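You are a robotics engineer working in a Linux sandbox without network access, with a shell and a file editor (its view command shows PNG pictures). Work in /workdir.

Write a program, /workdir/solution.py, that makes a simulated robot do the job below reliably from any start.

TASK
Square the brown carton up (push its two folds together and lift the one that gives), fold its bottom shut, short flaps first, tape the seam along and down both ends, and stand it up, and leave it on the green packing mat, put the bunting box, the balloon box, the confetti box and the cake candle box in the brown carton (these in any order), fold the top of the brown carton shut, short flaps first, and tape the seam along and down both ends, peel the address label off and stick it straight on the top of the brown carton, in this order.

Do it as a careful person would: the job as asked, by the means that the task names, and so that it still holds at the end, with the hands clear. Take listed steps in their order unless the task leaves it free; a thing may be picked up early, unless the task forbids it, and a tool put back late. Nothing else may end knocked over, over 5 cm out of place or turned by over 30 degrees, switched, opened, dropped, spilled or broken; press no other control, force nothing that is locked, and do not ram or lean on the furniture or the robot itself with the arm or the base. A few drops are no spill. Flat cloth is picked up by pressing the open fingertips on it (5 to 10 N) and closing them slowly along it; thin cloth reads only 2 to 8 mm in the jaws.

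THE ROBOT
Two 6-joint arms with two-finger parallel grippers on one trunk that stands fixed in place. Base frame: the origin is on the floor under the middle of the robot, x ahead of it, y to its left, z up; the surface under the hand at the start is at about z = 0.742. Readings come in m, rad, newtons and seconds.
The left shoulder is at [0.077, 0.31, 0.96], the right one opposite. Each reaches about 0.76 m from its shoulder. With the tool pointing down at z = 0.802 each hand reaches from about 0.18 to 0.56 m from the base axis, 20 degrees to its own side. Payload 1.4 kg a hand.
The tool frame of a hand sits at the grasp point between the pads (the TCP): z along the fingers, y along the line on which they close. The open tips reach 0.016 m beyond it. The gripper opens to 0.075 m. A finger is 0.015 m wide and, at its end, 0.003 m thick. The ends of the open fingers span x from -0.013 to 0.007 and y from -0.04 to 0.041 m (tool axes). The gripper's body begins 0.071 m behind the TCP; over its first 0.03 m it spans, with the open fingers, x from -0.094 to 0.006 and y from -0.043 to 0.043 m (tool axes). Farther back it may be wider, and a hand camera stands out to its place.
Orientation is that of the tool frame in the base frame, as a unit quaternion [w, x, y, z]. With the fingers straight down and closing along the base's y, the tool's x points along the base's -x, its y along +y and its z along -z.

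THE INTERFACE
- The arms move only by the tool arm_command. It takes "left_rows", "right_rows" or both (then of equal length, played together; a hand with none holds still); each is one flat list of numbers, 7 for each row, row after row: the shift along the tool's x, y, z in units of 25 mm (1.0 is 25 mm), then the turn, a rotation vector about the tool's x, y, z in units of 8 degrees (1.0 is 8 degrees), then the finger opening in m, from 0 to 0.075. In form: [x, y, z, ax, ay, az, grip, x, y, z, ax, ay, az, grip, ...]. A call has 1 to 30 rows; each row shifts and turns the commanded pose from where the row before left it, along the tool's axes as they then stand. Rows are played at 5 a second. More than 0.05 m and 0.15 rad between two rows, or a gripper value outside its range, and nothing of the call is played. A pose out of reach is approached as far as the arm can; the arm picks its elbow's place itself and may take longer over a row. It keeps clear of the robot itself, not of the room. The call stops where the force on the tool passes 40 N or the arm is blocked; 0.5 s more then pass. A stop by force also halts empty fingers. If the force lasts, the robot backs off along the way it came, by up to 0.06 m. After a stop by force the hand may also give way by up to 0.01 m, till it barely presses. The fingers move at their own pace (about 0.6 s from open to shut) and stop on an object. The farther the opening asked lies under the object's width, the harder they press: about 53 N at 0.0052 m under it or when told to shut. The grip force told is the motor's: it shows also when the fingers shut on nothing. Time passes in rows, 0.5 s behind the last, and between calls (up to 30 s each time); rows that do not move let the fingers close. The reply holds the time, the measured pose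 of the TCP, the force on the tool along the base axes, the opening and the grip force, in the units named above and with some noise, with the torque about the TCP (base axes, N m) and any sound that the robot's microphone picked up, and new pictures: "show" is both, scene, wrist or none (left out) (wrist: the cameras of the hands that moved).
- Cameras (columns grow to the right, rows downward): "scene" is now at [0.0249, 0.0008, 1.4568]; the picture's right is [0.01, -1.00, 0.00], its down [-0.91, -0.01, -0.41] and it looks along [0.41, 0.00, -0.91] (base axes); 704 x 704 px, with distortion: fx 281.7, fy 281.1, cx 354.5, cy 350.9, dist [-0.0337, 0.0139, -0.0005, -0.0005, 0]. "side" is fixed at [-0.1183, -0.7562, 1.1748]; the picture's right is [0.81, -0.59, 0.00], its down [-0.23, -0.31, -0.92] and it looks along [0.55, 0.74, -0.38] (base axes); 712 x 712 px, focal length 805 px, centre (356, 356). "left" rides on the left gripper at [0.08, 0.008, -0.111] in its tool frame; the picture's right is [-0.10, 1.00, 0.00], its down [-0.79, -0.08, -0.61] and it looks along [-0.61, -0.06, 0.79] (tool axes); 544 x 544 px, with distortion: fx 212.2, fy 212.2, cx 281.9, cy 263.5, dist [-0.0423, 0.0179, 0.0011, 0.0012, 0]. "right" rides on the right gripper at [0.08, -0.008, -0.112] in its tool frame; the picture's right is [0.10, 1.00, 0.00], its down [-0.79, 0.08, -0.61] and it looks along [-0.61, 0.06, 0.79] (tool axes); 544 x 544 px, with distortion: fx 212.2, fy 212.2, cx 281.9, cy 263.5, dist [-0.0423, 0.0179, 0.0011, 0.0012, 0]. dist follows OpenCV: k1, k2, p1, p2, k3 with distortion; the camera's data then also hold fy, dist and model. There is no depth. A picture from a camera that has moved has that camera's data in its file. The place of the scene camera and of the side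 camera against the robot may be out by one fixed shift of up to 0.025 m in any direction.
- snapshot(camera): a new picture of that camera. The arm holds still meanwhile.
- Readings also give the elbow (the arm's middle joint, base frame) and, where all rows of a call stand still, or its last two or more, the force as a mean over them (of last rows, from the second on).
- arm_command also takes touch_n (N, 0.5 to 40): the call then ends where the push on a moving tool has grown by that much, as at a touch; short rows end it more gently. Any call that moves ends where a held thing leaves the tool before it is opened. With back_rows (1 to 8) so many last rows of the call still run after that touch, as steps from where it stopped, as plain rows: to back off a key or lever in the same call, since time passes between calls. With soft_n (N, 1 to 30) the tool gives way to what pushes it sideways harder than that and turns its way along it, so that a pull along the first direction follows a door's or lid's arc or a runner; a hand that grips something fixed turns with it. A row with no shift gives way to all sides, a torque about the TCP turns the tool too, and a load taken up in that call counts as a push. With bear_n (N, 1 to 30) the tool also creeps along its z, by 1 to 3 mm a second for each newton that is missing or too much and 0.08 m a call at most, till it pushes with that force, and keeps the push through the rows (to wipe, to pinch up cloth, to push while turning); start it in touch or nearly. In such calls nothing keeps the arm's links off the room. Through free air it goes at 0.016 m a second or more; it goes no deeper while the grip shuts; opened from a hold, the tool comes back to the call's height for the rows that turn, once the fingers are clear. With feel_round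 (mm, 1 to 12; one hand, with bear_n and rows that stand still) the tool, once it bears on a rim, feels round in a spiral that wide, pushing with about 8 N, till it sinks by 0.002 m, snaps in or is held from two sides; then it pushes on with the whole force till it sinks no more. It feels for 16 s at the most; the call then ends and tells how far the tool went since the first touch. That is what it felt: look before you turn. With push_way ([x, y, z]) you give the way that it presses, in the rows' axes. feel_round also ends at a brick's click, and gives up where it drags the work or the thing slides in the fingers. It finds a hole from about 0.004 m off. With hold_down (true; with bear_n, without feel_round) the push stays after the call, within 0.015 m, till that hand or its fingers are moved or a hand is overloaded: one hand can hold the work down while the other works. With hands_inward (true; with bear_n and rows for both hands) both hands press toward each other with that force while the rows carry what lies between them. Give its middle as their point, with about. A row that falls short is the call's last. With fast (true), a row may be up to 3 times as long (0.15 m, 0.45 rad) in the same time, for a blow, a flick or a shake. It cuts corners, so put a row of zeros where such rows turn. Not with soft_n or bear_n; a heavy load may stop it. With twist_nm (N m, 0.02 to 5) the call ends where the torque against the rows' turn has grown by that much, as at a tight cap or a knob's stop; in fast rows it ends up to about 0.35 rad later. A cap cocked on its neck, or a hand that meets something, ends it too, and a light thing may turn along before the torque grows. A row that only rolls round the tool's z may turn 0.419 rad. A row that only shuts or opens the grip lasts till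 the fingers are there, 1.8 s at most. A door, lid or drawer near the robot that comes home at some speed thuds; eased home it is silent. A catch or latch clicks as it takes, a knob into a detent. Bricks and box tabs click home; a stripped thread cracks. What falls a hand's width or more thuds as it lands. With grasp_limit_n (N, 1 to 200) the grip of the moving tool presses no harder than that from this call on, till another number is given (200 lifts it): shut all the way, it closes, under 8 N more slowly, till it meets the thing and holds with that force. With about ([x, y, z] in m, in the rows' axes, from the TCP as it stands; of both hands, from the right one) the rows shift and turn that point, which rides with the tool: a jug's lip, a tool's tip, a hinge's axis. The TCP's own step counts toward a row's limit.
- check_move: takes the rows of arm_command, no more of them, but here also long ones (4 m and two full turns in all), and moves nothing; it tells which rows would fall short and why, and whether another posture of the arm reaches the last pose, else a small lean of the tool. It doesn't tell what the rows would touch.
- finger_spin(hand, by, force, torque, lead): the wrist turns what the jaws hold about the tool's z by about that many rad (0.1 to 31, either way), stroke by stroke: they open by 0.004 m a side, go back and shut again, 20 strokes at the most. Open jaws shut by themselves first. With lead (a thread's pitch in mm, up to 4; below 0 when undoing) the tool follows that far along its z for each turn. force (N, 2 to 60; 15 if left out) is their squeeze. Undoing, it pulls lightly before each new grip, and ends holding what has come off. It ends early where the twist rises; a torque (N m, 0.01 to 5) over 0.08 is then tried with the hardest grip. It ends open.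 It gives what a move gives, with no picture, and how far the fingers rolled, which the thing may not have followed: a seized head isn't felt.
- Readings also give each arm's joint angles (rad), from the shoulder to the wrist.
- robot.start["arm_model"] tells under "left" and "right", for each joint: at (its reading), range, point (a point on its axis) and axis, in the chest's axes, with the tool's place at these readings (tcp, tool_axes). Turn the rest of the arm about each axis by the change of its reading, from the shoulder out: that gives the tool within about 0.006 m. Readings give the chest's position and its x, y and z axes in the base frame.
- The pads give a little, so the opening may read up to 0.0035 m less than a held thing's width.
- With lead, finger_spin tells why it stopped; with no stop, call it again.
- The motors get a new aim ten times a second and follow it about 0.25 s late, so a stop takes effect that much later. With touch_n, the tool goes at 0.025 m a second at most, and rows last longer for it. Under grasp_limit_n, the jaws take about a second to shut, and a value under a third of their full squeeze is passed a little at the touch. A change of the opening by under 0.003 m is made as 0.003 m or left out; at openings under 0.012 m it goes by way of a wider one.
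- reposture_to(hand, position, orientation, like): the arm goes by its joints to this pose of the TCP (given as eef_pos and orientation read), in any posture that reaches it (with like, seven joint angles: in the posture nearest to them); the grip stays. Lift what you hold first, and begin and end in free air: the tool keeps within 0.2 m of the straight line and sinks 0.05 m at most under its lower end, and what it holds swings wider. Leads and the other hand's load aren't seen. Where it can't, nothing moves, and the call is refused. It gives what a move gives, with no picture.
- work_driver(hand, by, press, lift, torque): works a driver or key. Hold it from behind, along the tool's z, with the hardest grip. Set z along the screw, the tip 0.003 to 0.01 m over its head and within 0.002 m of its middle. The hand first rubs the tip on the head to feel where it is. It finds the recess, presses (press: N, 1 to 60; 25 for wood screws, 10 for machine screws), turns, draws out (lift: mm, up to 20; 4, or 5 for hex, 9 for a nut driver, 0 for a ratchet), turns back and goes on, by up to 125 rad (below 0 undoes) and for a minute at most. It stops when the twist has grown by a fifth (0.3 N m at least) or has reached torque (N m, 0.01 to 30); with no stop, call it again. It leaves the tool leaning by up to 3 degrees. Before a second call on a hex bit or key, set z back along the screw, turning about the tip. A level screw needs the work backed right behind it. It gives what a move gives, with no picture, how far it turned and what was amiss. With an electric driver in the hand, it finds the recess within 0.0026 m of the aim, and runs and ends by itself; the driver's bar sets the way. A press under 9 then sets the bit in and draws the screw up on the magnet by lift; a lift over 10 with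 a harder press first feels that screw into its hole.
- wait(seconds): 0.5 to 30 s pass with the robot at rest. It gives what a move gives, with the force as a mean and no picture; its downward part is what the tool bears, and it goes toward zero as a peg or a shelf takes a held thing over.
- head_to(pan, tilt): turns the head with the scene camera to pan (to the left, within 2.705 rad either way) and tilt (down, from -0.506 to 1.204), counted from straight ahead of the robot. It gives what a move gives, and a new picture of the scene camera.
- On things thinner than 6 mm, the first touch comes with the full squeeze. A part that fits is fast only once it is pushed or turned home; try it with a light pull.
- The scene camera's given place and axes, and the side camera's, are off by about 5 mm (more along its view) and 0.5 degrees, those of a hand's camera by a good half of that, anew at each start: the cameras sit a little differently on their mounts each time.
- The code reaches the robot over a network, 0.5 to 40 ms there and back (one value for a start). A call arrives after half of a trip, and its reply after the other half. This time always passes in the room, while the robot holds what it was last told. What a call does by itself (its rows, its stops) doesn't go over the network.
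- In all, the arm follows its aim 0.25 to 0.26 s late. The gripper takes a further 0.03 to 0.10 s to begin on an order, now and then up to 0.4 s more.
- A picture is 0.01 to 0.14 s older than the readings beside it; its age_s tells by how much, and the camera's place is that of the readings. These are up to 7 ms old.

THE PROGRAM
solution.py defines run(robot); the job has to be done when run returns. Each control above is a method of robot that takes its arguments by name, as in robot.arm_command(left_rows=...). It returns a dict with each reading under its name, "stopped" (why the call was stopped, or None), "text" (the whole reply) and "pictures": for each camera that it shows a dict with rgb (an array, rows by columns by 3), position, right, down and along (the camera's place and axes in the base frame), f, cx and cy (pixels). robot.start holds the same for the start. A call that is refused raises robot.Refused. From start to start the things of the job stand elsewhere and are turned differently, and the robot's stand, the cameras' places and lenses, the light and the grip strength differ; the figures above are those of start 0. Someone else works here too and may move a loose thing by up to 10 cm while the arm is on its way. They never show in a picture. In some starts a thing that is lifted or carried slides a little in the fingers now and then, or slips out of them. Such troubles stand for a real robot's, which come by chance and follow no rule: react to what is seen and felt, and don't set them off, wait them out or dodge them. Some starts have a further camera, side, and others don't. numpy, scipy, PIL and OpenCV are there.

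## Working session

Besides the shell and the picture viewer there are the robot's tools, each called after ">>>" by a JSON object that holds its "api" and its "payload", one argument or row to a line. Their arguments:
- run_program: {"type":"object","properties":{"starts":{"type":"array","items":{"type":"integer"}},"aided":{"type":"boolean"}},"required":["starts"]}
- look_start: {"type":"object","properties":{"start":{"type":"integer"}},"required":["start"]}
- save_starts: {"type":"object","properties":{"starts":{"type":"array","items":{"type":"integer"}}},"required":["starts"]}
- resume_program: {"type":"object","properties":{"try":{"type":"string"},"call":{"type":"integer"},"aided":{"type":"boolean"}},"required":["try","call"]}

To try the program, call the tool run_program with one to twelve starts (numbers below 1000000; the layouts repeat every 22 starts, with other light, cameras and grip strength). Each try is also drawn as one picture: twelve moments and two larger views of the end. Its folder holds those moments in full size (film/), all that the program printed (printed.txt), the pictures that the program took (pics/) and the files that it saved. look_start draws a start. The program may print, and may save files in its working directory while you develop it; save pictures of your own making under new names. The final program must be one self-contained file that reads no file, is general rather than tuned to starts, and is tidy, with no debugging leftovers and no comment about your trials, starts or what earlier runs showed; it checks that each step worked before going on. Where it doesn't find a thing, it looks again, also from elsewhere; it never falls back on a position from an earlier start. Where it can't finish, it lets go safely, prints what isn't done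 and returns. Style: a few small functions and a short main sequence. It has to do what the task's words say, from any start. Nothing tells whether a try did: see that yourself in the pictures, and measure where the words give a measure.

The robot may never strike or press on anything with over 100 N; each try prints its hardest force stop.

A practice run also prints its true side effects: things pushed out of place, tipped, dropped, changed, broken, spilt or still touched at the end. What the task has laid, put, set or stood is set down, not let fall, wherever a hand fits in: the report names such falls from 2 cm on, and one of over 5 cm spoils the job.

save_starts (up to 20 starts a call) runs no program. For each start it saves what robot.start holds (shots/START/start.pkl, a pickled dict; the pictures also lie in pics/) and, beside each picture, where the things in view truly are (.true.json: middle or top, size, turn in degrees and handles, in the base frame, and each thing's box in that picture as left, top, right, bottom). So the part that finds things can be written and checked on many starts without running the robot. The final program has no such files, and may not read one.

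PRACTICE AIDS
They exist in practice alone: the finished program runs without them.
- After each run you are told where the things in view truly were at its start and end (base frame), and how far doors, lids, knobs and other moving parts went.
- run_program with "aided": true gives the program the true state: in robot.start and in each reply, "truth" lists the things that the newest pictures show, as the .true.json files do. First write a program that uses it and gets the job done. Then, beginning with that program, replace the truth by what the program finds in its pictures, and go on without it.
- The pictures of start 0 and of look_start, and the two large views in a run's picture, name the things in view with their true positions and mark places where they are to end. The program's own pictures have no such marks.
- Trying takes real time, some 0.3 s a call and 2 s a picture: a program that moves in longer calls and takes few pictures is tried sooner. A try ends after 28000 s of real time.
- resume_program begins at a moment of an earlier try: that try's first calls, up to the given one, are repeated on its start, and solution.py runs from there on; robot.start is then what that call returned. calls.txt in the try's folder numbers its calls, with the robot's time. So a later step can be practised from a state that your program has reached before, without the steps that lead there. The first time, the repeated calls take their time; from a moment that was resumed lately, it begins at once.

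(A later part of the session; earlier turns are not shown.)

```bash
cd /workdir && cat src/m_job.py src/f_watch.py && cat e45.py
```

```text
# ---------------------------------------------------------------- the job
# Each stage looks at the carton as last seen, does the one step that is due and returns the carton as it should then be.
# When nothing is left to do, it returns None.

def gun_rest(rig):
    """Where the gun lies between its uses, so that the right hand can take it for taping."""
    return lying_gun(V(np.clip(rig.mat[0] - 0.025, 0.47, 0.53), min(-0.38, rig.mat[1] - 0.33), 0), -85 * DEG)


def gun_at(rig, goal, within, turn):
    gun = thing(rig, "gun")
    return gun.roll == 0 and np.linalg.norm(gun.p - goal.p) < within and abs(wrap(gun.yaw - goal.yaw)) < turn


def thing(rig, name):
    """Where this thing lies; if that isn't known, the head looks round for it."""
    views = other_views(rig)
    while name not in rig.things:
        view = next(views, None)
        if view is None:
            raise Failed(f"the {name} doesn't show")
        follow_things(rig, view)
    return rig.things[name]


def hand_for(rig, name):
    return rig.left if thing(rig, name).p[1] > rig.mat[1] else rig.right


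def make_room(rig, carton):
    """Move the boxes out of the way of the carton and the gun."""
    low, high = min(rig.mat[1] - 0.31, -0.26), max(rig.mat[1] + 0.25, 0.24)
    reserved = [Block(V(0.5, (low + high) / 2, TABLE_TOP), np.eye(3), V(0.4, (high - low) / 2, 0.04)), gun_rest(rig)]
    if rig.troubled:
        gun = thing(rig, "gun")
        reserved.append(Block(gun.p + gun.R @ (HANDLE - 0.025 * X), gun.R, V(0.045, 0.032, 0.03)))
    for name in sorted(set(BOXES) - set(rig.stowed), key=lambda name: -abs(thing(rig, name).p[1])):
        if not lies_well(rig, hand_for(rig, name), name, rig.things[name], reserved):
            return set_aside(rig, carton, hand_for(rig, name), name, reserved)
    return None


def square_up(rig, carton):
    """Bare the lower layer, bring the carton to where both hands reach it, and fold its walls past square so that they stay."""
    if carton.skew > 68 * DEG:
        return None
    if carton.flaps["back", BOTTOM] > (-26 if rig.troubled and carton.skew < 20 * DEG else -15) * DEG:
        return raise_flap(rig, carton)
    y, angle = (0.075, 88 * DEG) if carton.skew < 23 * DEG else (-0.02, 143 * DEG)
    goal = carton.but(p=V(np.clip(rig.mat[0] - 0.04, 0.48, 0.52), rig.mat[1] + y, carton.p[2]), R=LYING)
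    if carton.like(goal, 0.012, 4 * DEG):
        return fold_walls(rig, carton, angle)
    turn = rotvec(LYING @ carton.R.T)
    return shift(rig, carton, goal if np.linalg.norm(turn) < 55 * DEG else goal.placed(goal.middle, rot(turn / 2) @ carton.R))


def closing_place(rig, carton, end):
    """The carton standing with this end up, where both hands and the gun reach all round it."""
    if end == BOTTOM:
        x = np.clip(rig.mat[0] - 0.11, 0.465, 0.475)
        middle = V(x, -0.055 - (x - 0.465), MAT_TOP + TALL / 2 + FLAP)
    else:
        x = np.clip(rig.mat[0] - 0.052, 0.46, 0.495)
        middle = V(x, np.clip(rig.mat[1] - 0.092, -0.05, 0.008 - 1.3 * max(x - 0.47, 0)), MAT_TOP + (TALL + BOARD) / 2)
    R = standing(105 * DEG, BOTTOM) if end == BOTTOM else rot(15 * DEG * Z) @ rot(np.pi * Y) @ standing(90 * DEG, BOTTOM)
    return carton.but(skew=90 * DEG).placed(middle, R).but(skew=carton.skew)


def splayed(carton):
    return max(carton.flaps[name, carton.upper] for name in (carton.near, carton.far)) < -4 * DEG


def seal(rig, carton, end):
    """Shut the long flaps and run one more strip over them."""
    carton = fold_long(rig, carton)
    park(rig, rig.right, carton)
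    rig.strips[end], rig.whole_strip = rig.strips[end] + 1, False
    return tape(rig, see(rig, carton, carton), AIMS[(rig.strips[end] - 1) % len(AIMS)])


def close(rig, carton, end):
    """Fold this end shut, short flaps first, and tape it."""
    if carton.shut(end) and (rig.whole_strip or rig.strips[end] >= len(AIMS)) and shows_tape(head_view(rig), carton):
        return None
    if rig.troubled % 2 and (moved := make_room(rig, carton)):
        return moved
    if not gun_at(rig, gun_rest(rig), 0.02, 8 * DEG):
        return move_gun(rig, carton, gun_rest(rig))
    goal = closing_place(rig, carton, end)
    if abs(carton.R[2, 1]) < 0.5:
        return upend(rig, carton, goal)
    if carton.shut(end):
        if not carton.like(goal, 0.018):
            return carry(rig, carton, goal)
        return seal(rig, carton.sprung(), end)
    if rig.troubled and carton.flaps[carton.facing(carton.seam), end] < 15 * DEG and not splayed(carton):
        return spread(rig, carton)
    if not carton.like(goal, 0.007 if rig.troubled else 0.018):
        return slide(rig, carton, goal)
    right, left = carton.facing(-carton.seam), carton.facing(carton.seam)
    for name, least, fold in ((right, 50, fold_right), (left, 50, fold_left), (carton.near, 25, tuck)):
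        if carton.flaps[name, end] < least * DEG:
            return fold(rig, carton)
    return seal(rig, carton, end)


def loading_place(rig, carton):
    """The carton standing with its top up, where both hands reach into it."""
    middle = V(np.clip(rig.mat[0] - 0.07, 0.445, 0.472), 0, MAT_TOP + (TALL + BOARD) / 2)
    return carton.placed(middle, rot(np.pi * Y) @ standing(90 * DEG, BOTTOM))


def stand_up(rig, carton):
    """Turn the carton over in two quarter turns."""
    if carton.R[2, 1] > 0.5:
        return None
    if carton.R[2, 1] > -0.5:
        return upend(rig, carton, loading_place(rig, carton))
    middle = V(*closing_place(rig, carton, BOTTOM).middle[:2] + (0.042, 0.03), MAT_TOP + WIDE / 2 + BOARD)
    return lay_over(rig, carton, carton.placed(middle, rot(np.pi / 2 * Y) @ standing(90 * DEG, BOTTOM)))


def fill(rig, carton):
    """Each hand lays its two boxes in the carton's other half, the first in the far row."""
    for name in set(BOXES) & set(rig.things):
        if (abs((rig.things[name].p - carton.middle) @ carton.R) < V(LONG, TALL, WIDE) / 2 + 0.012).all():
            count_in(rig, carton, name, rig.things[name])
    waiting = [name for name in BOXES if name not in rig.stowed]
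    if not waiting:
        return None
    if not carton.like(loading_place(rig, carton), 0.007 if rig.troubled else 0.015, 5 * DEG):
        return slide(rig, carton, loading_place(rig, carton))
    if not rig.stowed and not splayed(carton):
        return spread(rig, carton)
    hand = hand_for(rig, waiting[0])
    if rig.troubled and (moved := make_room(rig, carton)):
        return moved
    return stow(rig, carton, hand, waiting[0], 1 if len(waiting) % 2 == 0 else -1)


def label(rig, carton):
    """Move the label from the feeder onto the carton's top."""
    if not carton.like(closing_place(rig, carton, TOP), 0.02, 8 * DEG):
        return carry(rig, carton, closing_place(rig, carton, TOP))
    view, waiting = head_view(rig), label_on(thing(rig, "feeder"))
    if shows_label(view, label_spot(carton)):
        return None
    if not shows_label(view, waiting):
        raise Failed("the label doesn't show")
    return put_label(rig, carton, waiting)


def put_gun_back(rig, carton):
    return None if gun_at(rig, rig.gun_home, 0.02, 10 * DEG) else move_gun(rig, carton, rig.gun_home)


STAGES = {"making room": (make_room, 12),
          "squaring the carton up": (square_up, 18),
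          "closing and taping its bottom": (lambda rig, carton: close(rig, carton, BOTTOM), 34),
          "standing it up on the mat": (stand_up, 8),
          "putting the boxes in": (fill, 20),
          "closing and taping its top": (lambda rig, carton: close(rig, carton, TOP), 32),
          "sticking the label on": (label, 8),
          "putting the gun back": (put_gun_back, 10)}


def work(rig, stage, steps):
    """Do the stage step by step, looking after each what has come of it."""
    for _ in range(steps):
        step_log(rig, stage)  # DEV
        before = rig.carton
        try:
            expected, rig.troubled = stage(rig, before), 0
        except Failed as trouble:
            print(f"{trouble}: looking again")
            say('!! trouble', trouble, [f.name for f in traceback.extract_tb(trouble.__traceback__)][1:])  # DEV
            expected, rig.troubled = rig.carton, rig.troubled + 1
            withdraw(rig, expected)
        if expected is None:
            return
        for hand in rig.hands:
            park(rig, hand, expected)
        see(rig, expected, before)
    raise Failed("too many tries")


def run(robot):
    rig, undone = Rig(robot), list(STAGES)
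    try:
        survey(rig)
        while undone:
            work(rig, *STAGES[undone[0]])
            del undone[0]
    except Failed as trouble:
        print(f"Stopped, because {trouble}. Not done: {'; '.join(undone)}.")
        if rig.carton:
            withdraw(rig, rig.carton)


# ---------------------------------------------------------------- keeping an eye on the table

def head_view(rig):
    cam = Camera(rig.call("snapshot", camera="scene")["pictures"]["scene"])
    return View(cam.moved(rig.head_error, cam.p), np.vstack([hand.body(hand.pose) for hand in rig.hands]))


def other_views(rig):
    """Turn the head to one way after the other, and place each of its pictures by the mat."""
    for pan, tilt in ((0, 1.15), (0, 0.95), (0.3, 1.1), (-0.3, 1.1), (0, 1.1)):
        cam = Camera(rig.call("head_to", pan=pan, tilt=tilt)["pictures"]["scene"])
        if rig.mat is None:
            rig.mat = find_mat(cam)
            if rig.mat is None:
                continue
            calibrate(rig)
        fit = fit_to_mat(cam, rig.mat, cam.p, np.r_[[0.02] * 3, [0.012] * 3], rough=True)
        if fit is not None and rig.drawings is None:
            rig.head_error = fit[0]
        if rig.head_error is not None:
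            yield head_view(rig)


def find_thing(view, mat, name):
    if name == "feeder":
        return find_feeder(view, table_zone(view.cam, mat, (-0.15, 0), (0.42, 0.66)))
    zone = table_zone(view.cam, mat)
    return find_gun(view, zone) if name == "gun" else find_block(view, name, BOXES[name], zone)


def still_there(view, mat, name, thing):
    """How well the picture agrees with the thing lying where it did, from 0 to 1."""
    zone = table_zone(view.cam, thing.p, (-0.2, -0.2), (0.2, 0.2)) & table_zone(view.cam, mat)
    if name == "gun":
        red_parts, _, hiding = gun_shapes(view.cam, thing.p, thing.R)
        return view.agreement(reds_in(view, zone), red_parts, hiding)
    mask = view.patch("dark" if name == "feeder" else name, zone)
    return 0.0 if mask is None else view.agreement(mask, [thing.points(CORNERS)])


def reach_for(rig, hand, name, pose, blocks):
    """Bring the hand over the pose in which it is to grip this thing, and tell how far aside its camera sees the thing."""
    rig.travel(hand, raised(pose, 0.06), blocks)
    rig.settle({hand: raised(pose, 0.045)}, within=0.002)
    view, thing = View(rig.look(hand)), rig.things[name]
    shifts = np.arange(-0.012, 0.0121, 0.002)[:, None] * unit(cross(Z, thing.R[:, 0]))
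    shares = [still_there(view, rig.mat, name, Block(thing.p + shift, thing.R, thing.half)) for shift in shifts]
    wrist_log(rig, hand, name, shares)  # DEV
    if max(shares) < 0.5:
        raise Failed(f"the {name} has moved")
    return shifts[np.argmax(shares)]


def find_flat_carton(view, mat):
    flat, votes = Carton(V(0, 0, MAT_TOP + BOARD), LYING), view.votes(view.coloured("carton"))
    mask = view.patch("carton", table_zone(view.cam, mat, (-0.3, -0.3), (0.25, 0.3)))
    if mask is None:
        return None
    return flat.placed(*best_place(view, mask, flat.middle[2], lambda p, R: view.match(votes, flat.placed(p, R).blocks()),
                                   np.arange(-150, 30, 10)))


def outline(cam, carton, rim):
    """The pixels that the carton covers, and so many more round it."""
    hull = cv2.convexHull(cam.pixel(np.vstack([block.points(CORNERS) for block in carton.blocks()])).astype(np.int32))
    return cv2.dilate(cv2.fillConvexPoly(np.zeros(cam.image.shape[:2], np.uint8), hull, 1), np.ones((2 * rim + 1,) * 2)) > 0


def on_board(cam, mask, board):
    rays = cam.ray(np.argwhere(mask)[:, ::-1] * 1.0) if mask.any() else np.zeros((0, 3))
    return cam.p + rays * (((board.points(-X) - cam.p) @ board.R[:, 0]) / (rays @ board.R[:, 0]))[:, None]


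def survey(rig):
    """Find the mat, measure the hands and the head against it, and find the things."""
    rig.swing({hand: parked(hand) for hand in rig.hands})
    for view in other_views(rig):
        found = {name: find_thing(view, rig.mat, name) for name in [*BOXES, "gun", "feeder"] if name not in rig.things}
        rig.things.update({name: thing for name, thing in found.items() if thing}, board=find_board(view, rig.mat))
        rig.carton = find_flat_carton(view, rig.mat)
        if rig.carton and all(found.values()):
            drawn = view.coloured("carton") & ~outline(view.cam, rig.carton, 3) & table_zone(view.cam, rig.mat, (0.16, -0.42), (1.2, 0.5))
            rig.drawings, rig.gun_home = on_board(view.cam, drawn, rig.things["board"]), rig.things["gun"]
            return
    raise Failed("not all things were found")


def carton_votes(rig, view):
    """For each pixel, 1 where it shows the carton, -1 where it doesn't, and 0 where it can't tell."""
    unknown = (view.dark | np.any([view.coloured(name) for name in BOXES], 0)).astype(np.uint8)
    if rig.carton.shut(TOP):
        cv2.fillConvexPoly(unknown, cv2.convexHull(view.cam.pixel(label_spot(rig.carton).points(CORNERS * 1.2)).astype(np.int32)), 1)
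    other = np.zeros_like(unknown)
    columns, rows = view.cam.pixel(rig.drawings).round().astype(int).clip(0, V(*other.shape[::-1]).astype(int) - 1).T
    other[rows, columns] = 1
    if "gun" in rig.things:
        roll = view.cam.pixel(rig.things["gun"].p + TAPE * 1.1 @ rig.things["gun"].R.T)
        cv2.fillConvexPoly(other, cv2.convexHull(roll.astype(np.int32)), 1)
    return view.votes(view.coloured("carton"), unknown > 0) * (cv2.dilate(other, np.ones((3, 3))) == 0)


def misfit(view, votes, carton):
    """The pixels that speak against the carton standing so, as a share of those that it covers."""
    solids = [block.points(CORNERS) for block in carton.blocks()]
    brown, other = (cv2.erode((votes * sign > 0).astype(np.float32), np.ones((3, 3))) for sign in (1, -1))
    brown *= outline(view.cam, carton, 25)
    return (view.cover(other, solids) + brown.sum() - view.cover(brown, solids)) / max(view.cover(abs(votes), solids), 1)


def confirm(rig, carton):
    """Make sure that the carton still stands where it was seen."""
    view = head_view(rig)
    wrong = misfit(view, carton_votes(rig, view), carton)
    say('   confirm %.3f' % wrong)  # DEV
    if wrong > 0.09:
        raise Failed("the carton has moved")


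def shows_tape(view, carton):
    """Whether a strip of stronger colour runs along the whole seam."""
    seam = carton.top + np.linspace(-0.09, 0.09, 10)[:, None, None] * carton.seam
    spots = seam + V(-0.01, 0.01, -0.06, 0.06)[:, None] * cross(Z, carton.seam)
    strength = sample(view.strength, view.cam.pixel(spots))
    say('   tape', strength.T[:, ::3].ravel().round(2))  # DEV
    return (strength[:, :2].mean(1) > np.median(strength[:, 2:]) + 0.1).mean() > 0.85


def label_spot(carton):
    """The label as it is to lie: on the near half of the top, along the seam."""
    return Block(carton.top + 0.033 * cross(Z, carton.seam), rot(bearing(carton.seam) * Z), V(*LABEL / 2, 0.0002))


def shows_label(view, label):
    """Whether it is mostly white there, but for the end that may stand out over an edge."""
    uv = view.cam.pixel(label.points(np.array(list(product(np.linspace(-0.3, 0.8, 12), np.linspace(-0.8, 0.8, 9), [0])))))
    white = (sample(view.strength, uv) < 0.17) & (sample(view.light, uv) > 0.65)
    say('   label share %.2f' % white.mean())  # DEV
    return white.mean() > 0.6


def follow_things(rig, view):
    """Find again those things on the table that no longer lie where they did, unless an arm hides them."""
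    for name in [*BOXES, "gun", "feeder"]:
        if name in rig.things and view.cover((~view.bare).astype(np.float32), [rig.things[name].points(CORNERS)]) > 60:
            continue
        if name not in rig.stowed and (name not in rig.things or still_there(view, rig.mat, name, rig.things[name]) < 0.72):
            thing = find_thing(view, rig.mat, name)
            say('   refind', name, name in rig.things and (still_there(view, rig.mat, name, rig.things[name]), rig.things[name].p), thing and (still_there(view, rig.mat, name, thing), thing.p))  # DEV
            if thing and still_there(view, rig.mat, name, thing) > (0.45 if name == "gun" else 0.6):
                rig.things[name] = thing


def tipped(carton):
    """The carton as it would lie or stand if it had tipped over toward the robot or away from it."""
    for angle in (np.pi / 2, -np.pi / 2):
        fallen = carton.placed(carton.middle, rot(carton.seam * angle) @ carton.R)
        lowest = min(block.points(CORNERS)[:, 2].min() for block in fallen.blocks())
        yield fallen.but(p=fallen.p + (MAT_TOP - lowest) * Z)


def anywhere(view, votes, guess):
    """Of all turns of the guess, each moved onto the largest brown patch, the one that fits best."""
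    mask = view.patch("carton", (votes > 0) & table_zone(view.cam, guess.middle, (-0.3, -0.35), (0.3, 0.35)))
    if mask is None:
        return guess

    def moved(turn):
        carton = guess.placed(guess.middle, rot(turn * Z) @ guess.R)
        here, there = (view.cam.on_level(np.argwhere(part).mean(0)[::-1], guess.middle[2]) for part in (outline(view.cam, carton, 0), mask))
        return carton.but(p=carton.p + there - here)

    return max(map(moved, np.arange(-84, 85, 6) * DEG), key=lambda carton: view.match(votes, carton.blocks()))


def best_fit(view, votes, expected, before):
    """The carton that the picture shows: as expected, as before, tipped over, or any of these elsewhere."""
    fits = [fit_carton(view, votes, expected)]
    if misfit(view, votes, fits[0][0]) > 0.02 or not fits[0][0].like(expected, 0.03, 8 * DEG):
        guesses = [expected] + [before] * (not (before.like(expected, 0.01) and abs(before.skew - expected.skew) < 0.2))
        if expected.skew > 60 * DEG and abs(before.R[2] @ expected.R[2]) > 0.5:
            guesses += tipped(before)
        fits += [fit_carton(view, votes, start) for start in guesses[1:] + [anywhere(view, votes, guess) for guess in guesses]]
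    return max(fits, key=lambda fit: fit[1])[0]


def see(rig, expected, before):
    """Look how the carton stands now, with other turns of the head where it doesn't show plainly."""
    for view in joined([head_view(rig)], other_views(rig)):
        follow_things(rig, view)
        votes = carton_votes(rig, view)
        rig.carton = best_fit(view, votes, expected, before)
        seen_log(rig, view, votes, expected, before, rig.carton)  # DEV
        if misfit(view, votes, rig.carton) < 0.06:
            return rig.carton
        expected, before = rig.carton, expected
    raise Failed("the carton doesn't show as it should")
RESUME=[]; UNTIL=1; STEPS=999
#CFG
SEES=[]; WRIST=[]; _print=print
def print(*a): say('PRINT',*a)
def errs(a,b):
    k=loose_flaps(b)
    return 'd %s yaw %.1f skew %.1f flaps %s'%(((a.middle-b.middle)*1000).round().astype(int),rotvec(a.R@b.R.T)[2]/DEG,(a.skew-b.skew)/DEG,[round((a.flaps[f]-b.flaps[f])/DEG) for f in k])
def pack(shot): return {**shot,'rgb':cv2.imencode('.png',shot['rgb'])[1]}
def seen_log(rig,view,votes,guess,before,fit):
    shot=rig.reply['pictures']['scene']; T=dict(rig.robot.now); m=misfit(view,votes,fit)
    if not T:
        if rig.side: rig.call('snapshot',camera='side')
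        say('[%d] fit'%rig.robot.n,fit.middle,'%.0f'%(bearing(fit.seam)/DEG),'skew %.0f'%(fit.skew/DEG),[round(fit.flaps[f]/DEG) for f in loose_flaps(fit)],'misfit %.3f'%m,'| guess',errs(guess,fit)); return
    true=flatten(true_carton(rig,fit,('side',) if rig.side else (),'',T)); true=true.but(p=true.p+rig.off)
    SEES.append(dict(stage=rig.stage,n=rig.robot.n,shot=pack(shot),err=rig.head_error,balls=np.vstack([h.body(h.pose) for h in rig.hands]),guess=vars(guess),true=vars(true),before=vars(before or guess),
        drawings=rig.drawings,mat=rig.mat,things={k:(b.p,b.R,b.half) for k,b in rig.things.items()},T=T,off=rig.off))
    say('     guess',errs(guess,true),'| fit',errs(fit,true),'misfit %.3f'%m)
def wrist_log(rig,hand,name,shares):
    t=rig.robot.now.get('red tape gun' if name=='gun' else name); b=rig.things[name]
    say('   wrist',name,'%.2f best %.2f at %d open %.3f'%(shares[6],max(shares),2*(np.argmax(shares)-6),hand.grip),t and ((t['centre']+rig.off-b.p)@b.R*1000).round())
def gun_log(rig,c,aside):
    if not rig.robot.truth: return
    rig.call('snapshot',camera='scene'); T=dict(rig.robot.now)
    if rig.side: rig.call('snapshot',camera='side'); T.update(rig.robot.now)
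    t=T.get('red tape gun'); k=rig.robot.truth['brown carton']
    if not t: return
    aw=level(k['yaw']*DEG+np.pi/2)[:2]; aw*=np.sign(aw[0]); mid=V(*k['centre'][:2]); mid=mid+0.07675*aw*np.sign((c.middle[:2]-mid)@aw)
    a,b=(t['centre'][:2]-mid)@aw,(t['handles'][0][:2]-mid)@aw; x=(roller_of(rig.right)-c.top)@cross(c.seam,Z)
    say('   gun: aim %.0f read %.0f true centre %.0f handle %.0f roller~%.0f f %.0f'%(aside*1000,x*1000,a*1000,b*1000,(a+1.4*(a-b))*1000,rig.right.force[2]+4))
def step_log(rig,stage):
    global STEPS
    rig.count+=1; checkpoint(rig,'%02d'%rig.count,k=rig.k); STEPS-=1
    if STEPS<0: raise KeyboardInterrupt
def spy(name):
    f=globals()[name]
    def g(rig,*a,**k):
        say('>',name,*[x for x in a if isinstance(x,str)]); rig.stage=name; return f(rig,*a,**k)
    globals()[name]=g
for n in 'drag set_aside raise_flap shift fold_walls move_gun upend slide spread fold_right fold_left tuck fold_long tape lay_over stow put_label'.split(): spy(n)
def experiment(robot):
    if RESUME and robot.start['clock']>0:
        def clock(path):
            d,f=os.path.split(path); n=Unpacker(open(path,'rb')).load()['n']; return [float(l.split()[1]) for l in open(d+'/calls.txt') if l.split()[0]==str(n)][0]
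        path=min(RESUME,key=lambda p:abs(clock(p)-robot.start['clock'])); say('resume',path)
        rig,st=restore(robot,path)
        vars(rig).setdefault('heard',set()); vars(rig).setdefault('peels',0); vars(rig).setdefault('strips',{BOTTOM:0,TOP:0}); vars(rig).setdefault('whole_strip',True)
        if 'also_brown' in vars(rig): rig.drawings=on_board(head_view(rig).cam,cv2.erode(vars(rig).pop('also_brown').astype(np.uint8),np.ones((3,3)))>0,rig.things['board'])
        k0=st['k']; rig.count-=1
    else:
        rig=fresh(robot); rig.side='side' in robot.start['pictures']; survey(rig); k0=0; T=rig.robot.truth; rig.off=np.zeros(3); rig.count=-1
        if T: rig.off=(rig.mat-T['green packing mat']['top'])*(1,1,0); say('frame off',rig.off,'side',rig.side)
    try:
        for rig.k,(what,(stage,n)) in list(enumerate(STAGES.items()))[k0:UNTIL]: work(rig,stage,n)
        trials(rig); say('DONE'); _print('DONE')
    finally: pickle.dump(SEES,open('sees.pkl','wb'))

def gtruth(rig,tag):
    rig.call('snapshot',camera='scene'); t=rig.robot.now.get('red tape gun'); g=rig.things.get('gun')
    say('   GUN',tag,'pic',rig.robot.n,'true',t and (t['centre'],t['yaw'],t['tilt'],t['handles']),'| own',g and (g.roll,g.p-rig.off,round(g.yaw/DEG)))
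def recover(rig,carton):
    gtruth(rig,'step')
    if rig.troubled%2 and (m:=make_room(rig,carton)): return m
    if not gun_at(rig,gun_rest(rig),0.02,8*DEG): return move_gun(rig,carton,gun_rest(rig))
for n in 'drag_gun carry_gun'.split(): spy(n)
def trials(rig):
    rnd=np.random.default_rng(int(rig.robot.start['left_eef_pos'][0]*1e4)); right=rig.right
    work(rig,recover,6)
    for rep in range(3):
        c=closing_place(rig,rig.carton.but(skew=90*DEG),BOTTOM if rep!=1 else TOP); blocks=rig.carton.blocks(); gun=rig.things['gun']; strip=Strip(rig,c,0)
        lying=plan_gun(rig,blocks,[(HANDLE,lean(180,90))],[gun])[0]; strip.grip=take_gun(rig,blocks,lying)
        rig.move({right:[raised(lying,0.1)[:2]]},speed=0.1)
        ready=strip.roll(-END-0.04,-DEPTH,90); f=rnd.uniform(0.5,1.0)
        track=[(p,0.0) for p in sweep('right',right.aim,right.command(ready))]; n=int(len(track)*f)
        try: rig.play({right:track[:n]+[(p,0.06) for p,_ in (track[n:]+track[-1:]*3)[:3]]})
        except Failed as t: say('stop',t)
        say('TRIAL drop',rep,'%.2f'%f); right.hold(); rig.call('wait',seconds=1.5)
        withdraw(rig,rig.carton); see(rig,rig.carton,rig.carton); rig.troubled=1
        try: work(rig,recover,9); say('TRIAL ok')
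        except Failed as t: say('TRIAL FAILED',t); return
```

```bash
cd /workdir && for s in 8 9 15 16 20; do echo "=== $s"; grep -E "TRIAL|^\[[0-9]+\] >|> |trouble|handle|GUN|wrist gun|drag gun|EXC|DONE" runs/106_start$s/log.txt | cut -c1-200 | tail -n 45; done
```

```text
=== 8
> move_gun
> carry_gun
   wrist gun 0.74 best 0.87 at -2 open 0.050 [1. 0. 0.]
   GUN step pic 97 true ([0.531, -0.437, 0.769], -85.0, 0, [[0.505, -0.345, 0.769]]) | own (0, array([ 0.529, -0.438,  0.769]), -83)
   wrist gun 0.87 best 0.87 at 0 open 0.050 [-0.  2.  0.]
TRIAL drop 0 0.53
   GUN step pic 112 true None | own (0, array([ 0.613, -0.337,  0.769]), -150)
> move_gun
> drag_gun
   drag gun [-112.763  -41.042    0.   ]
   GUN step pic 119 true ([0.514, -0.373, 0.769], -152.0, 0, [[0.589, -0.314, 0.769]]) | own (0, array([ 0.511, -0.371,  0.769]), -151)
> move_gun
> carry_gun
   wrist gun 0.81 best 0.81 at 0 open 0.050 [-2.  3.  0.]
   GUN step pic 137 true ([0.527, -0.421, 0.769], -85.0, 0, [[0.501, -0.329, 0.769]]) | own (0, array([ 0.524, -0.422,  0.769]), -83)
TRIAL ok
   wrist gun 0.85 best 0.85 at 2 open 0.050 [-0.  3.  0.]
TRIAL drop 1 0.95
   GUN step pic 152 true None | own (0, array([ 0.66 , -0.353,  0.769]), 134)
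> move_gun
> drag_gun
   drag gun [-80.   0.   0.]
   GUN step pic 159 true None | own (0, array([ 0.587, -0.352,  0.769]), 134)
> move_gun
> drag_gun
   drag gun [-30.642 -25.712   0.   ]
   GUN step pic 165 true ([0.574, -0.363, 0.769], 135.0, 0, [[0.652, -0.417, 0.769]]) | own (0, array([ 0.574, -0.361,  0.769]), 136)
> move_gun
> drag_gun
   drag gun [-20.    -34.641   0.   ]
   GUN step pic 171 true ([0.568, -0.38, 0.769], 136.0, 0, [[0.647, -0.433, 0.769]]) | own (0, array([ 0.569, -0.378,  0.769]), 137)
> move_gun
> carry_gun
   wrist gun 0.87 best 0.87 at -2 open 0.050 [-1.  2.  0.]
   GUN step pic 190 true ([0.529, -0.425, 0.769], -85.0, 0, [[0.504, -0.334, 0.769]]) | own (0, array([ 0.531, -0.425,  0.769]), -85)
TRIAL ok
   wrist gun 0.83 best 0.87 at -4 open 0.050 [-1. -2.  0.]
TRIAL drop 2 0.58
   GUN step pic 205 true None | own (0, array([ 0.582, -0.299,  0.769]), -108)
> move_gun
> carry_gun
   wrist gun 0.79 best 0.80 at 2 open 0.050 [-1.  4.  0.]
   GUN step pic 222 true ([0.526, -0.423, 0.769], -85.0, 0, [[0.501, -0.331, 0.769]]) | own (0, array([ 0.523, -0.424,  0.769]), -84)
TRIAL ok
DONE
=== 9
> set_aside balloon box
> set_aside bunting box
   GUN step pic 62 true None | own (0, array([ 0.655, -0.447,  0.769]), -7)
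> move_gun
> carry_gun
   wrist gun 0.80 best 0.86 at -2 open 0.050 [ 1. -1.  0.]
   GUN step pic 80 true ([0.53, -0.423, 0.769], -84.0, 0, [[0.504, -0.332, 0.769]]) | own (0, array([ 0.531, -0.424,  0.769]), -85)
   wrist gun 0.78 best 0.86 at -4 open 0.050 [-1. -1.  0.]
TRIAL drop 0 0.52
   GUN step pic 95 true None | own (0, array([ 0.592, -0.331,  0.769]), -139)
> move_gun
> drag_gun
   drag gun [-30.642 -25.712   0.   ]
   GUN step pic 101 true ([0.57, -0.36, 0.769], -142.0, 0, [[0.633, -0.288, 0.769]]) | own (0, array([ 0.562, -0.357,  0.769]), -139)
> move_gun
> carry_gun
   wrist gun 0.51 best 0.56 at 6 open 0.050 [-4.  8.  0.]
   GUN step pic 119 true ([0.528, -0.418, 0.769], -86.0, 0, [[0.504, -0.326, 0.769]]) | own (0, array([ 0.525, -0.419,  0.769]), -85)
TRIAL ok
   wrist gun 0.87 best 0.87 at 0 open 0.050 [-1.  3.  0.]
TRIAL drop 1 0.86
   GUN step pic 135 true None | own (0, array([ 0.642, -0.218,  0.769]), -150)
> move_gun
> drag_gun
   drag gun [-122.567 -102.846    0.   ]
   GUN step pic 142 true ([0.54, -0.304, 0.776], -152.0, 7, [[0.614, -0.245, 0.784]]) | own (0, array([ 0.541, -0.304,  0.769]), -154)
> move_gun
> carry_gun
   wrist gun 0.64 best 0.71 at -4 open 0.050 [ 1. -1.  7.]
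   GUN step pic 159 true ([0.527, -0.424, 0.769], -84.0, 0, [[0.5, -0.333, 0.769]]) | own (0, array([ 0.524, -0.424,  0.769]), -83)
TRIAL ok
   wrist gun 0.86 best 0.86 at 0 open 0.050 [-0.  3.  0.]
TRIAL drop 2 0.63
   GUN step pic 174 true None | own (0, array([ 0.604, -0.261,  0.769]), -146)
> move_gun
> drag_gun
   drag gun [-122.567 -102.846    0.   ]
   GUN step pic 181 true ([0.493, -0.362, 0.769], -150.0, 0, [[0.565, -0.3, 0.769]]) | own (0, array([ 0.482, -0.364,  0.769]), -146)
> move_gun
> carry_gun
   wrist gun 0.68 best 0.71 at 4 open 0.050 [-11.   4.   0.]
   GUN step pic 199 true ([0.527, -0.411, 0.769], -86.0, 0, [[0.503, -0.319, 0.769]]) | own (0, array([ 0.523, -0.411,  0.769]), -85)
TRIAL ok
DONE
=== 15
   GUN step pic 152 true ([0.489, -0.421, 0.769], -85.0, 0, [[0.465, -0.33, 0.769]]) | own (0, array([ 0.487, -0.423,  0.769]), -84)
TRIAL ok
   wrist gun 0.82 best 0.86 at 4 open 0.050 [-2.  3.  0.]
TRIAL drop 1 0.93
   GUN step pic 167 true None | own (180, array([ 0.602, -0.286,  0.767]), 169)
> move_gun
> drag_gun
   drag gun [-160.    0.    0.]
   GUN step pic 174 true ([0.467, -0.286, 0.767], 171.0, 176, [[0.556, -0.318, 0.761]]) | own (180, array([ 0.469, -0.29 ,  0.767]), 170)
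> move_gun
> carry_gun
   wrist gun 0.24 best 0.71 at -8 open 0.036 [3. 4. 0.]
   handle 180 0.0217
   GUN step pic 193 true ([0.543, -0.426, 0.789], -123.0, 90, [[0.594, -0.348, 0.772]]) | own (270, array([ 0.542, -0.426,  0.789]), -123)
> move_gun
> drag_gun
   drag gun [-61.284  51.423   0.   ]
   GUN step pic 199 true ([0.511, -0.409, 0.78], -130.0, 22, [[0.559, -0.326, 0.774]]) | own (0, array([ 0.512, -0.413,  0.769]), -127)
> move_gun
> carry_gun
   wrist gun 0.79 best 0.80 at 2 open 0.050 [-3. -3. 11.]
   GUN step pic 217 true ([0.483, -0.416, 0.769], -83.0, 0, [[0.454, -0.326, 0.769]]) | own (0, array([ 0.48 , -0.418,  0.769]), -82)
TRIAL ok
   wrist gun 0.84 best 0.85 at 2 open 0.050 [-1.  3.  0.]
TRIAL drop 2 0.97
   GUN step pic 232 true None | own (270, array([ 0.609, -0.381,  0.789]), 125)
> move_gun
> drag_gun
   drag gun [-150.351   54.723    0.   ]
   GUN step pic 239 true ([0.466, -0.376, 0.767], 79.0, 176, [[0.431, -0.464, 0.761]]) | own (180, array([ 0.47 , -0.378,  0.767]), 77)
> move_gun
> carry_gun
   wrist gun 0.72 best 0.77 at 2 open 0.036 [ 1. -4. -0.]
   handle 180 0.022
   GUN step pic 258 true ([0.554, -0.43, 0.789], -116.0, 90, [[0.595, -0.346, 0.772]]) | own (270, array([ 0.552, -0.43 ,  0.789]), -117)
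> move_gun
> drag_gun
   drag gun [-91.925  77.135   0.   ]
   GUN step pic 265 true ([0.522, -0.411, 0.779], -126.0, 19, [[0.564, -0.325, 0.775]]) | own (0, array([ 0.523, -0.414,  0.769]), -124)
> move_gun
> carry_gun
   wrist gun 0.77 best 0.77 at 0 open 0.050 [-2. -2. 10.]
   GUN step pic 283 true ([0.489, -0.419, 0.769], -83.0, 0, [[0.46, -0.328, 0.769]]) | own (0, array([ 0.486, -0.42 ,  0.769]), -82)
TRIAL ok
DONE
=== 16
TRIAL ok
   wrist gun 0.83 best 0.89 at -4 open 0.050 [ 5. -3.  0.]
TRIAL drop 2 0.99
   GUN step pic 229 true None | own (270, array([ 0.525, -0.219,  0.789]), 106)
> move_gun
> carry_gun
   wrist gun 0.29 best 0.41 at 12 open 0.058 [ 15. -10.  18.]
!! trouble the gun has moved ['recover', 'g', 'move_gun', 'g', 'carry_gun', 'take_gun', 'reach_for']
   GUN step pic 238 true None | own (270, array([ 0.525, -0.219,  0.789]), 106)
> move_gun
> carry_gun
   wrist gun 0.28 best 0.41 at 12 open 0.058 [ 15. -10.  18.]
!! trouble the gun has moved ['recover', 'g', 'move_gun', 'g', 'carry_gun', 'take_gun', 'reach_for']
   GUN step pic 247 true None | own (270, array([ 0.525, -0.219,  0.789]), 106)
> move_gun
> carry_gun
   wrist gun 0.28 best 0.41 at 12 open 0.058 [ 15. -10.  18.]
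!! trouble the gun has moved ['recover', 'g', 'move_gun', 'g', 'carry_gun', 'take_gun', 'reach_for']
   GUN step pic 257 true None | own (270, array([ 0.519, -0.219,  0.789]), 104)
> move_gun
> carry_gun
   wrist gun 0.31 best 0.46 at 12 open 0.058 [ 12. -11.  14.]
!! trouble the gun has moved ['recover', 'g', 'move_gun', 'g', 'carry_gun', 'take_gun', 'reach_for']
   GUN step pic 266 true None | own (270, array([ 0.519, -0.219,  0.789]), 104)
> move_gun
> carry_gun
   wrist gun 0.31 best 0.47 at 12 open 0.058 [ 12. -11.  14.]
!! trouble the gun has moved ['recover', 'g', 'move_gun', 'g', 'carry_gun', 'take_gun', 'reach_for']
   GUN step pic 276 true None | own (270, array([ 0.519, -0.219,  0.789]), 104)
> move_gun
> carry_gun
   wrist gun 0.31 best 0.47 at 12 open 0.058 [ 12. -11.  14.]
!! trouble the gun has moved ['recover', 'g', 'move_gun', 'g', 'carry_gun', 'take_gun', 'reach_for']
   GUN step pic 286 true None | own (270, array([ 0.519, -0.219,  0.789]), 104)
> move_gun
> carry_gun
   wrist gun 0.31 best 0.48 at 12 open 0.058 [ 12. -11.  14.]
!! trouble the gun has moved ['recover', 'g', 'move_gun', 'g', 'carry_gun', 'take_gun', 'reach_for']
   GUN step pic 296 true None | own (270, array([ 0.519, -0.219,  0.789]), 104)
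> move_gun
> carry_gun
   wrist gun 0.23 best 0.42 at 12 open 0.058 [ 14. -11.  16.]
!! trouble the gun has moved ['recover', 'g', 'move_gun', 'g', 'carry_gun', 'take_gun', 'reach_for']
TRIAL FAILED the carton doesn't show as it should
DONE
=== 20
> carry_gun
   wrist gun 0.22 best 0.58 at -6 open 0.036 [ 2.  3. -2.]
   handle 180 0.0217
   GUN step pic 135 true ([0.549, -0.422, 0.789], -121.0, 90, [[0.596, -0.341, 0.772]]) | own (270, array([ 0.546, -0.421,  0.789]), -121)
> move_gun
> drag_gun
   drag gun [-80.   0.   0.]
   GUN step pic 141 true ([0.502, -0.413, 0.779], -123.0, 19, [[0.539, -0.326, 0.775]]) | own (0, array([ 0.501, -0.416,  0.769]), -122)
> move_gun
> carry_gun
   wrist gun 0.63 best 0.64 at 4 open 0.050 [-3. -1. 10.]
   GUN step pic 157 true ([0.493, -0.422, 0.769], -83.0, 0, [[0.464, -0.331, 0.769]]) | own (0, array([ 0.49 , -0.423,  0.769]), -82)
TRIAL ok
   wrist gun 0.84 best 0.86 at 2 open 0.050 [-0.  3.  0.]
TRIAL drop 2 0.94
   GUN step pic 172 true ([0.576, -0.512, 0.768], 179.0, 174, [[0.669, -0.531, 0.761]]) | own (180, array([ 0.577, -0.51 ,  0.767]), 180)
> move_gun
> drag_gun
   drag gun [-20.838 118.177   0.   ]
   GUN step pic 178 true ([0.577, -0.415, 0.767], 178.0, 176, [[0.669, -0.436, 0.761]]) | own (180, array([ 0.578, -0.418,  0.767]), 178)
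> move_gun
> carry_gun
   wrist gun 0.15 best 0.50 at -10 open 0.036 [2. 3. 0.]
!! trouble the gun has moved ['recover', 'g', 'move_gun', 'g', 'carry_gun', 'take_gun', 'reach_for']
   GUN step pic 190 true ([0.577, -0.415, 0.767], 178.0, 176, [[0.669, -0.436, 0.761]]) | own (180, array([ 0.578, -0.418,  0.767]), 178)
> move_gun
> carry_gun
   wrist gun 0.16 best 0.49 at -8 open 0.036 [1. 3. 0.]
!! trouble the gun has moved ['recover', 'g', 'move_gun', 'g', 'carry_gun', 'take_gun', 'reach_for']
   GUN step pic 202 true ([0.577, -0.415, 0.767], 178.0, 176, [[0.669, -0.436, 0.761]]) | own (180, array([ 0.579, -0.418,  0.767]), 178)
> move_gun
> carry_gun
   wrist gun 0.23 best 0.55 at -6 open 0.036 [2. 3. 0.]
   handle 180 0.0217
   GUN step pic 221 true ([0.552, -0.422, 0.789], -123.0, 90, [[0.603, -0.344, 0.772]]) | own (270, array([ 0.55 , -0.421,  0.789]), -124)
> move_gun
> drag_gun
   drag gun [-80.   0.   0.]
   GUN step pic 227 true ([0.498, -0.409, 0.778], -122.0, 19, [[0.533, -0.321, 0.775]]) | own (0, array([ 0.498, -0.412,  0.769]), -120)
> move_gun
> carry_gun
   wrist gun 0.64 best 0.64 at 2 open 0.050 [-2. -2.  9.]
   GUN step pic 243 true ([0.493, -0.422, 0.769], -84.0, 0, [[0.465, -0.331, 0.769]]) | own (0, array([ 0.489, -0.422,  0.769]), -83)
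TRIAL ok
DONE
```

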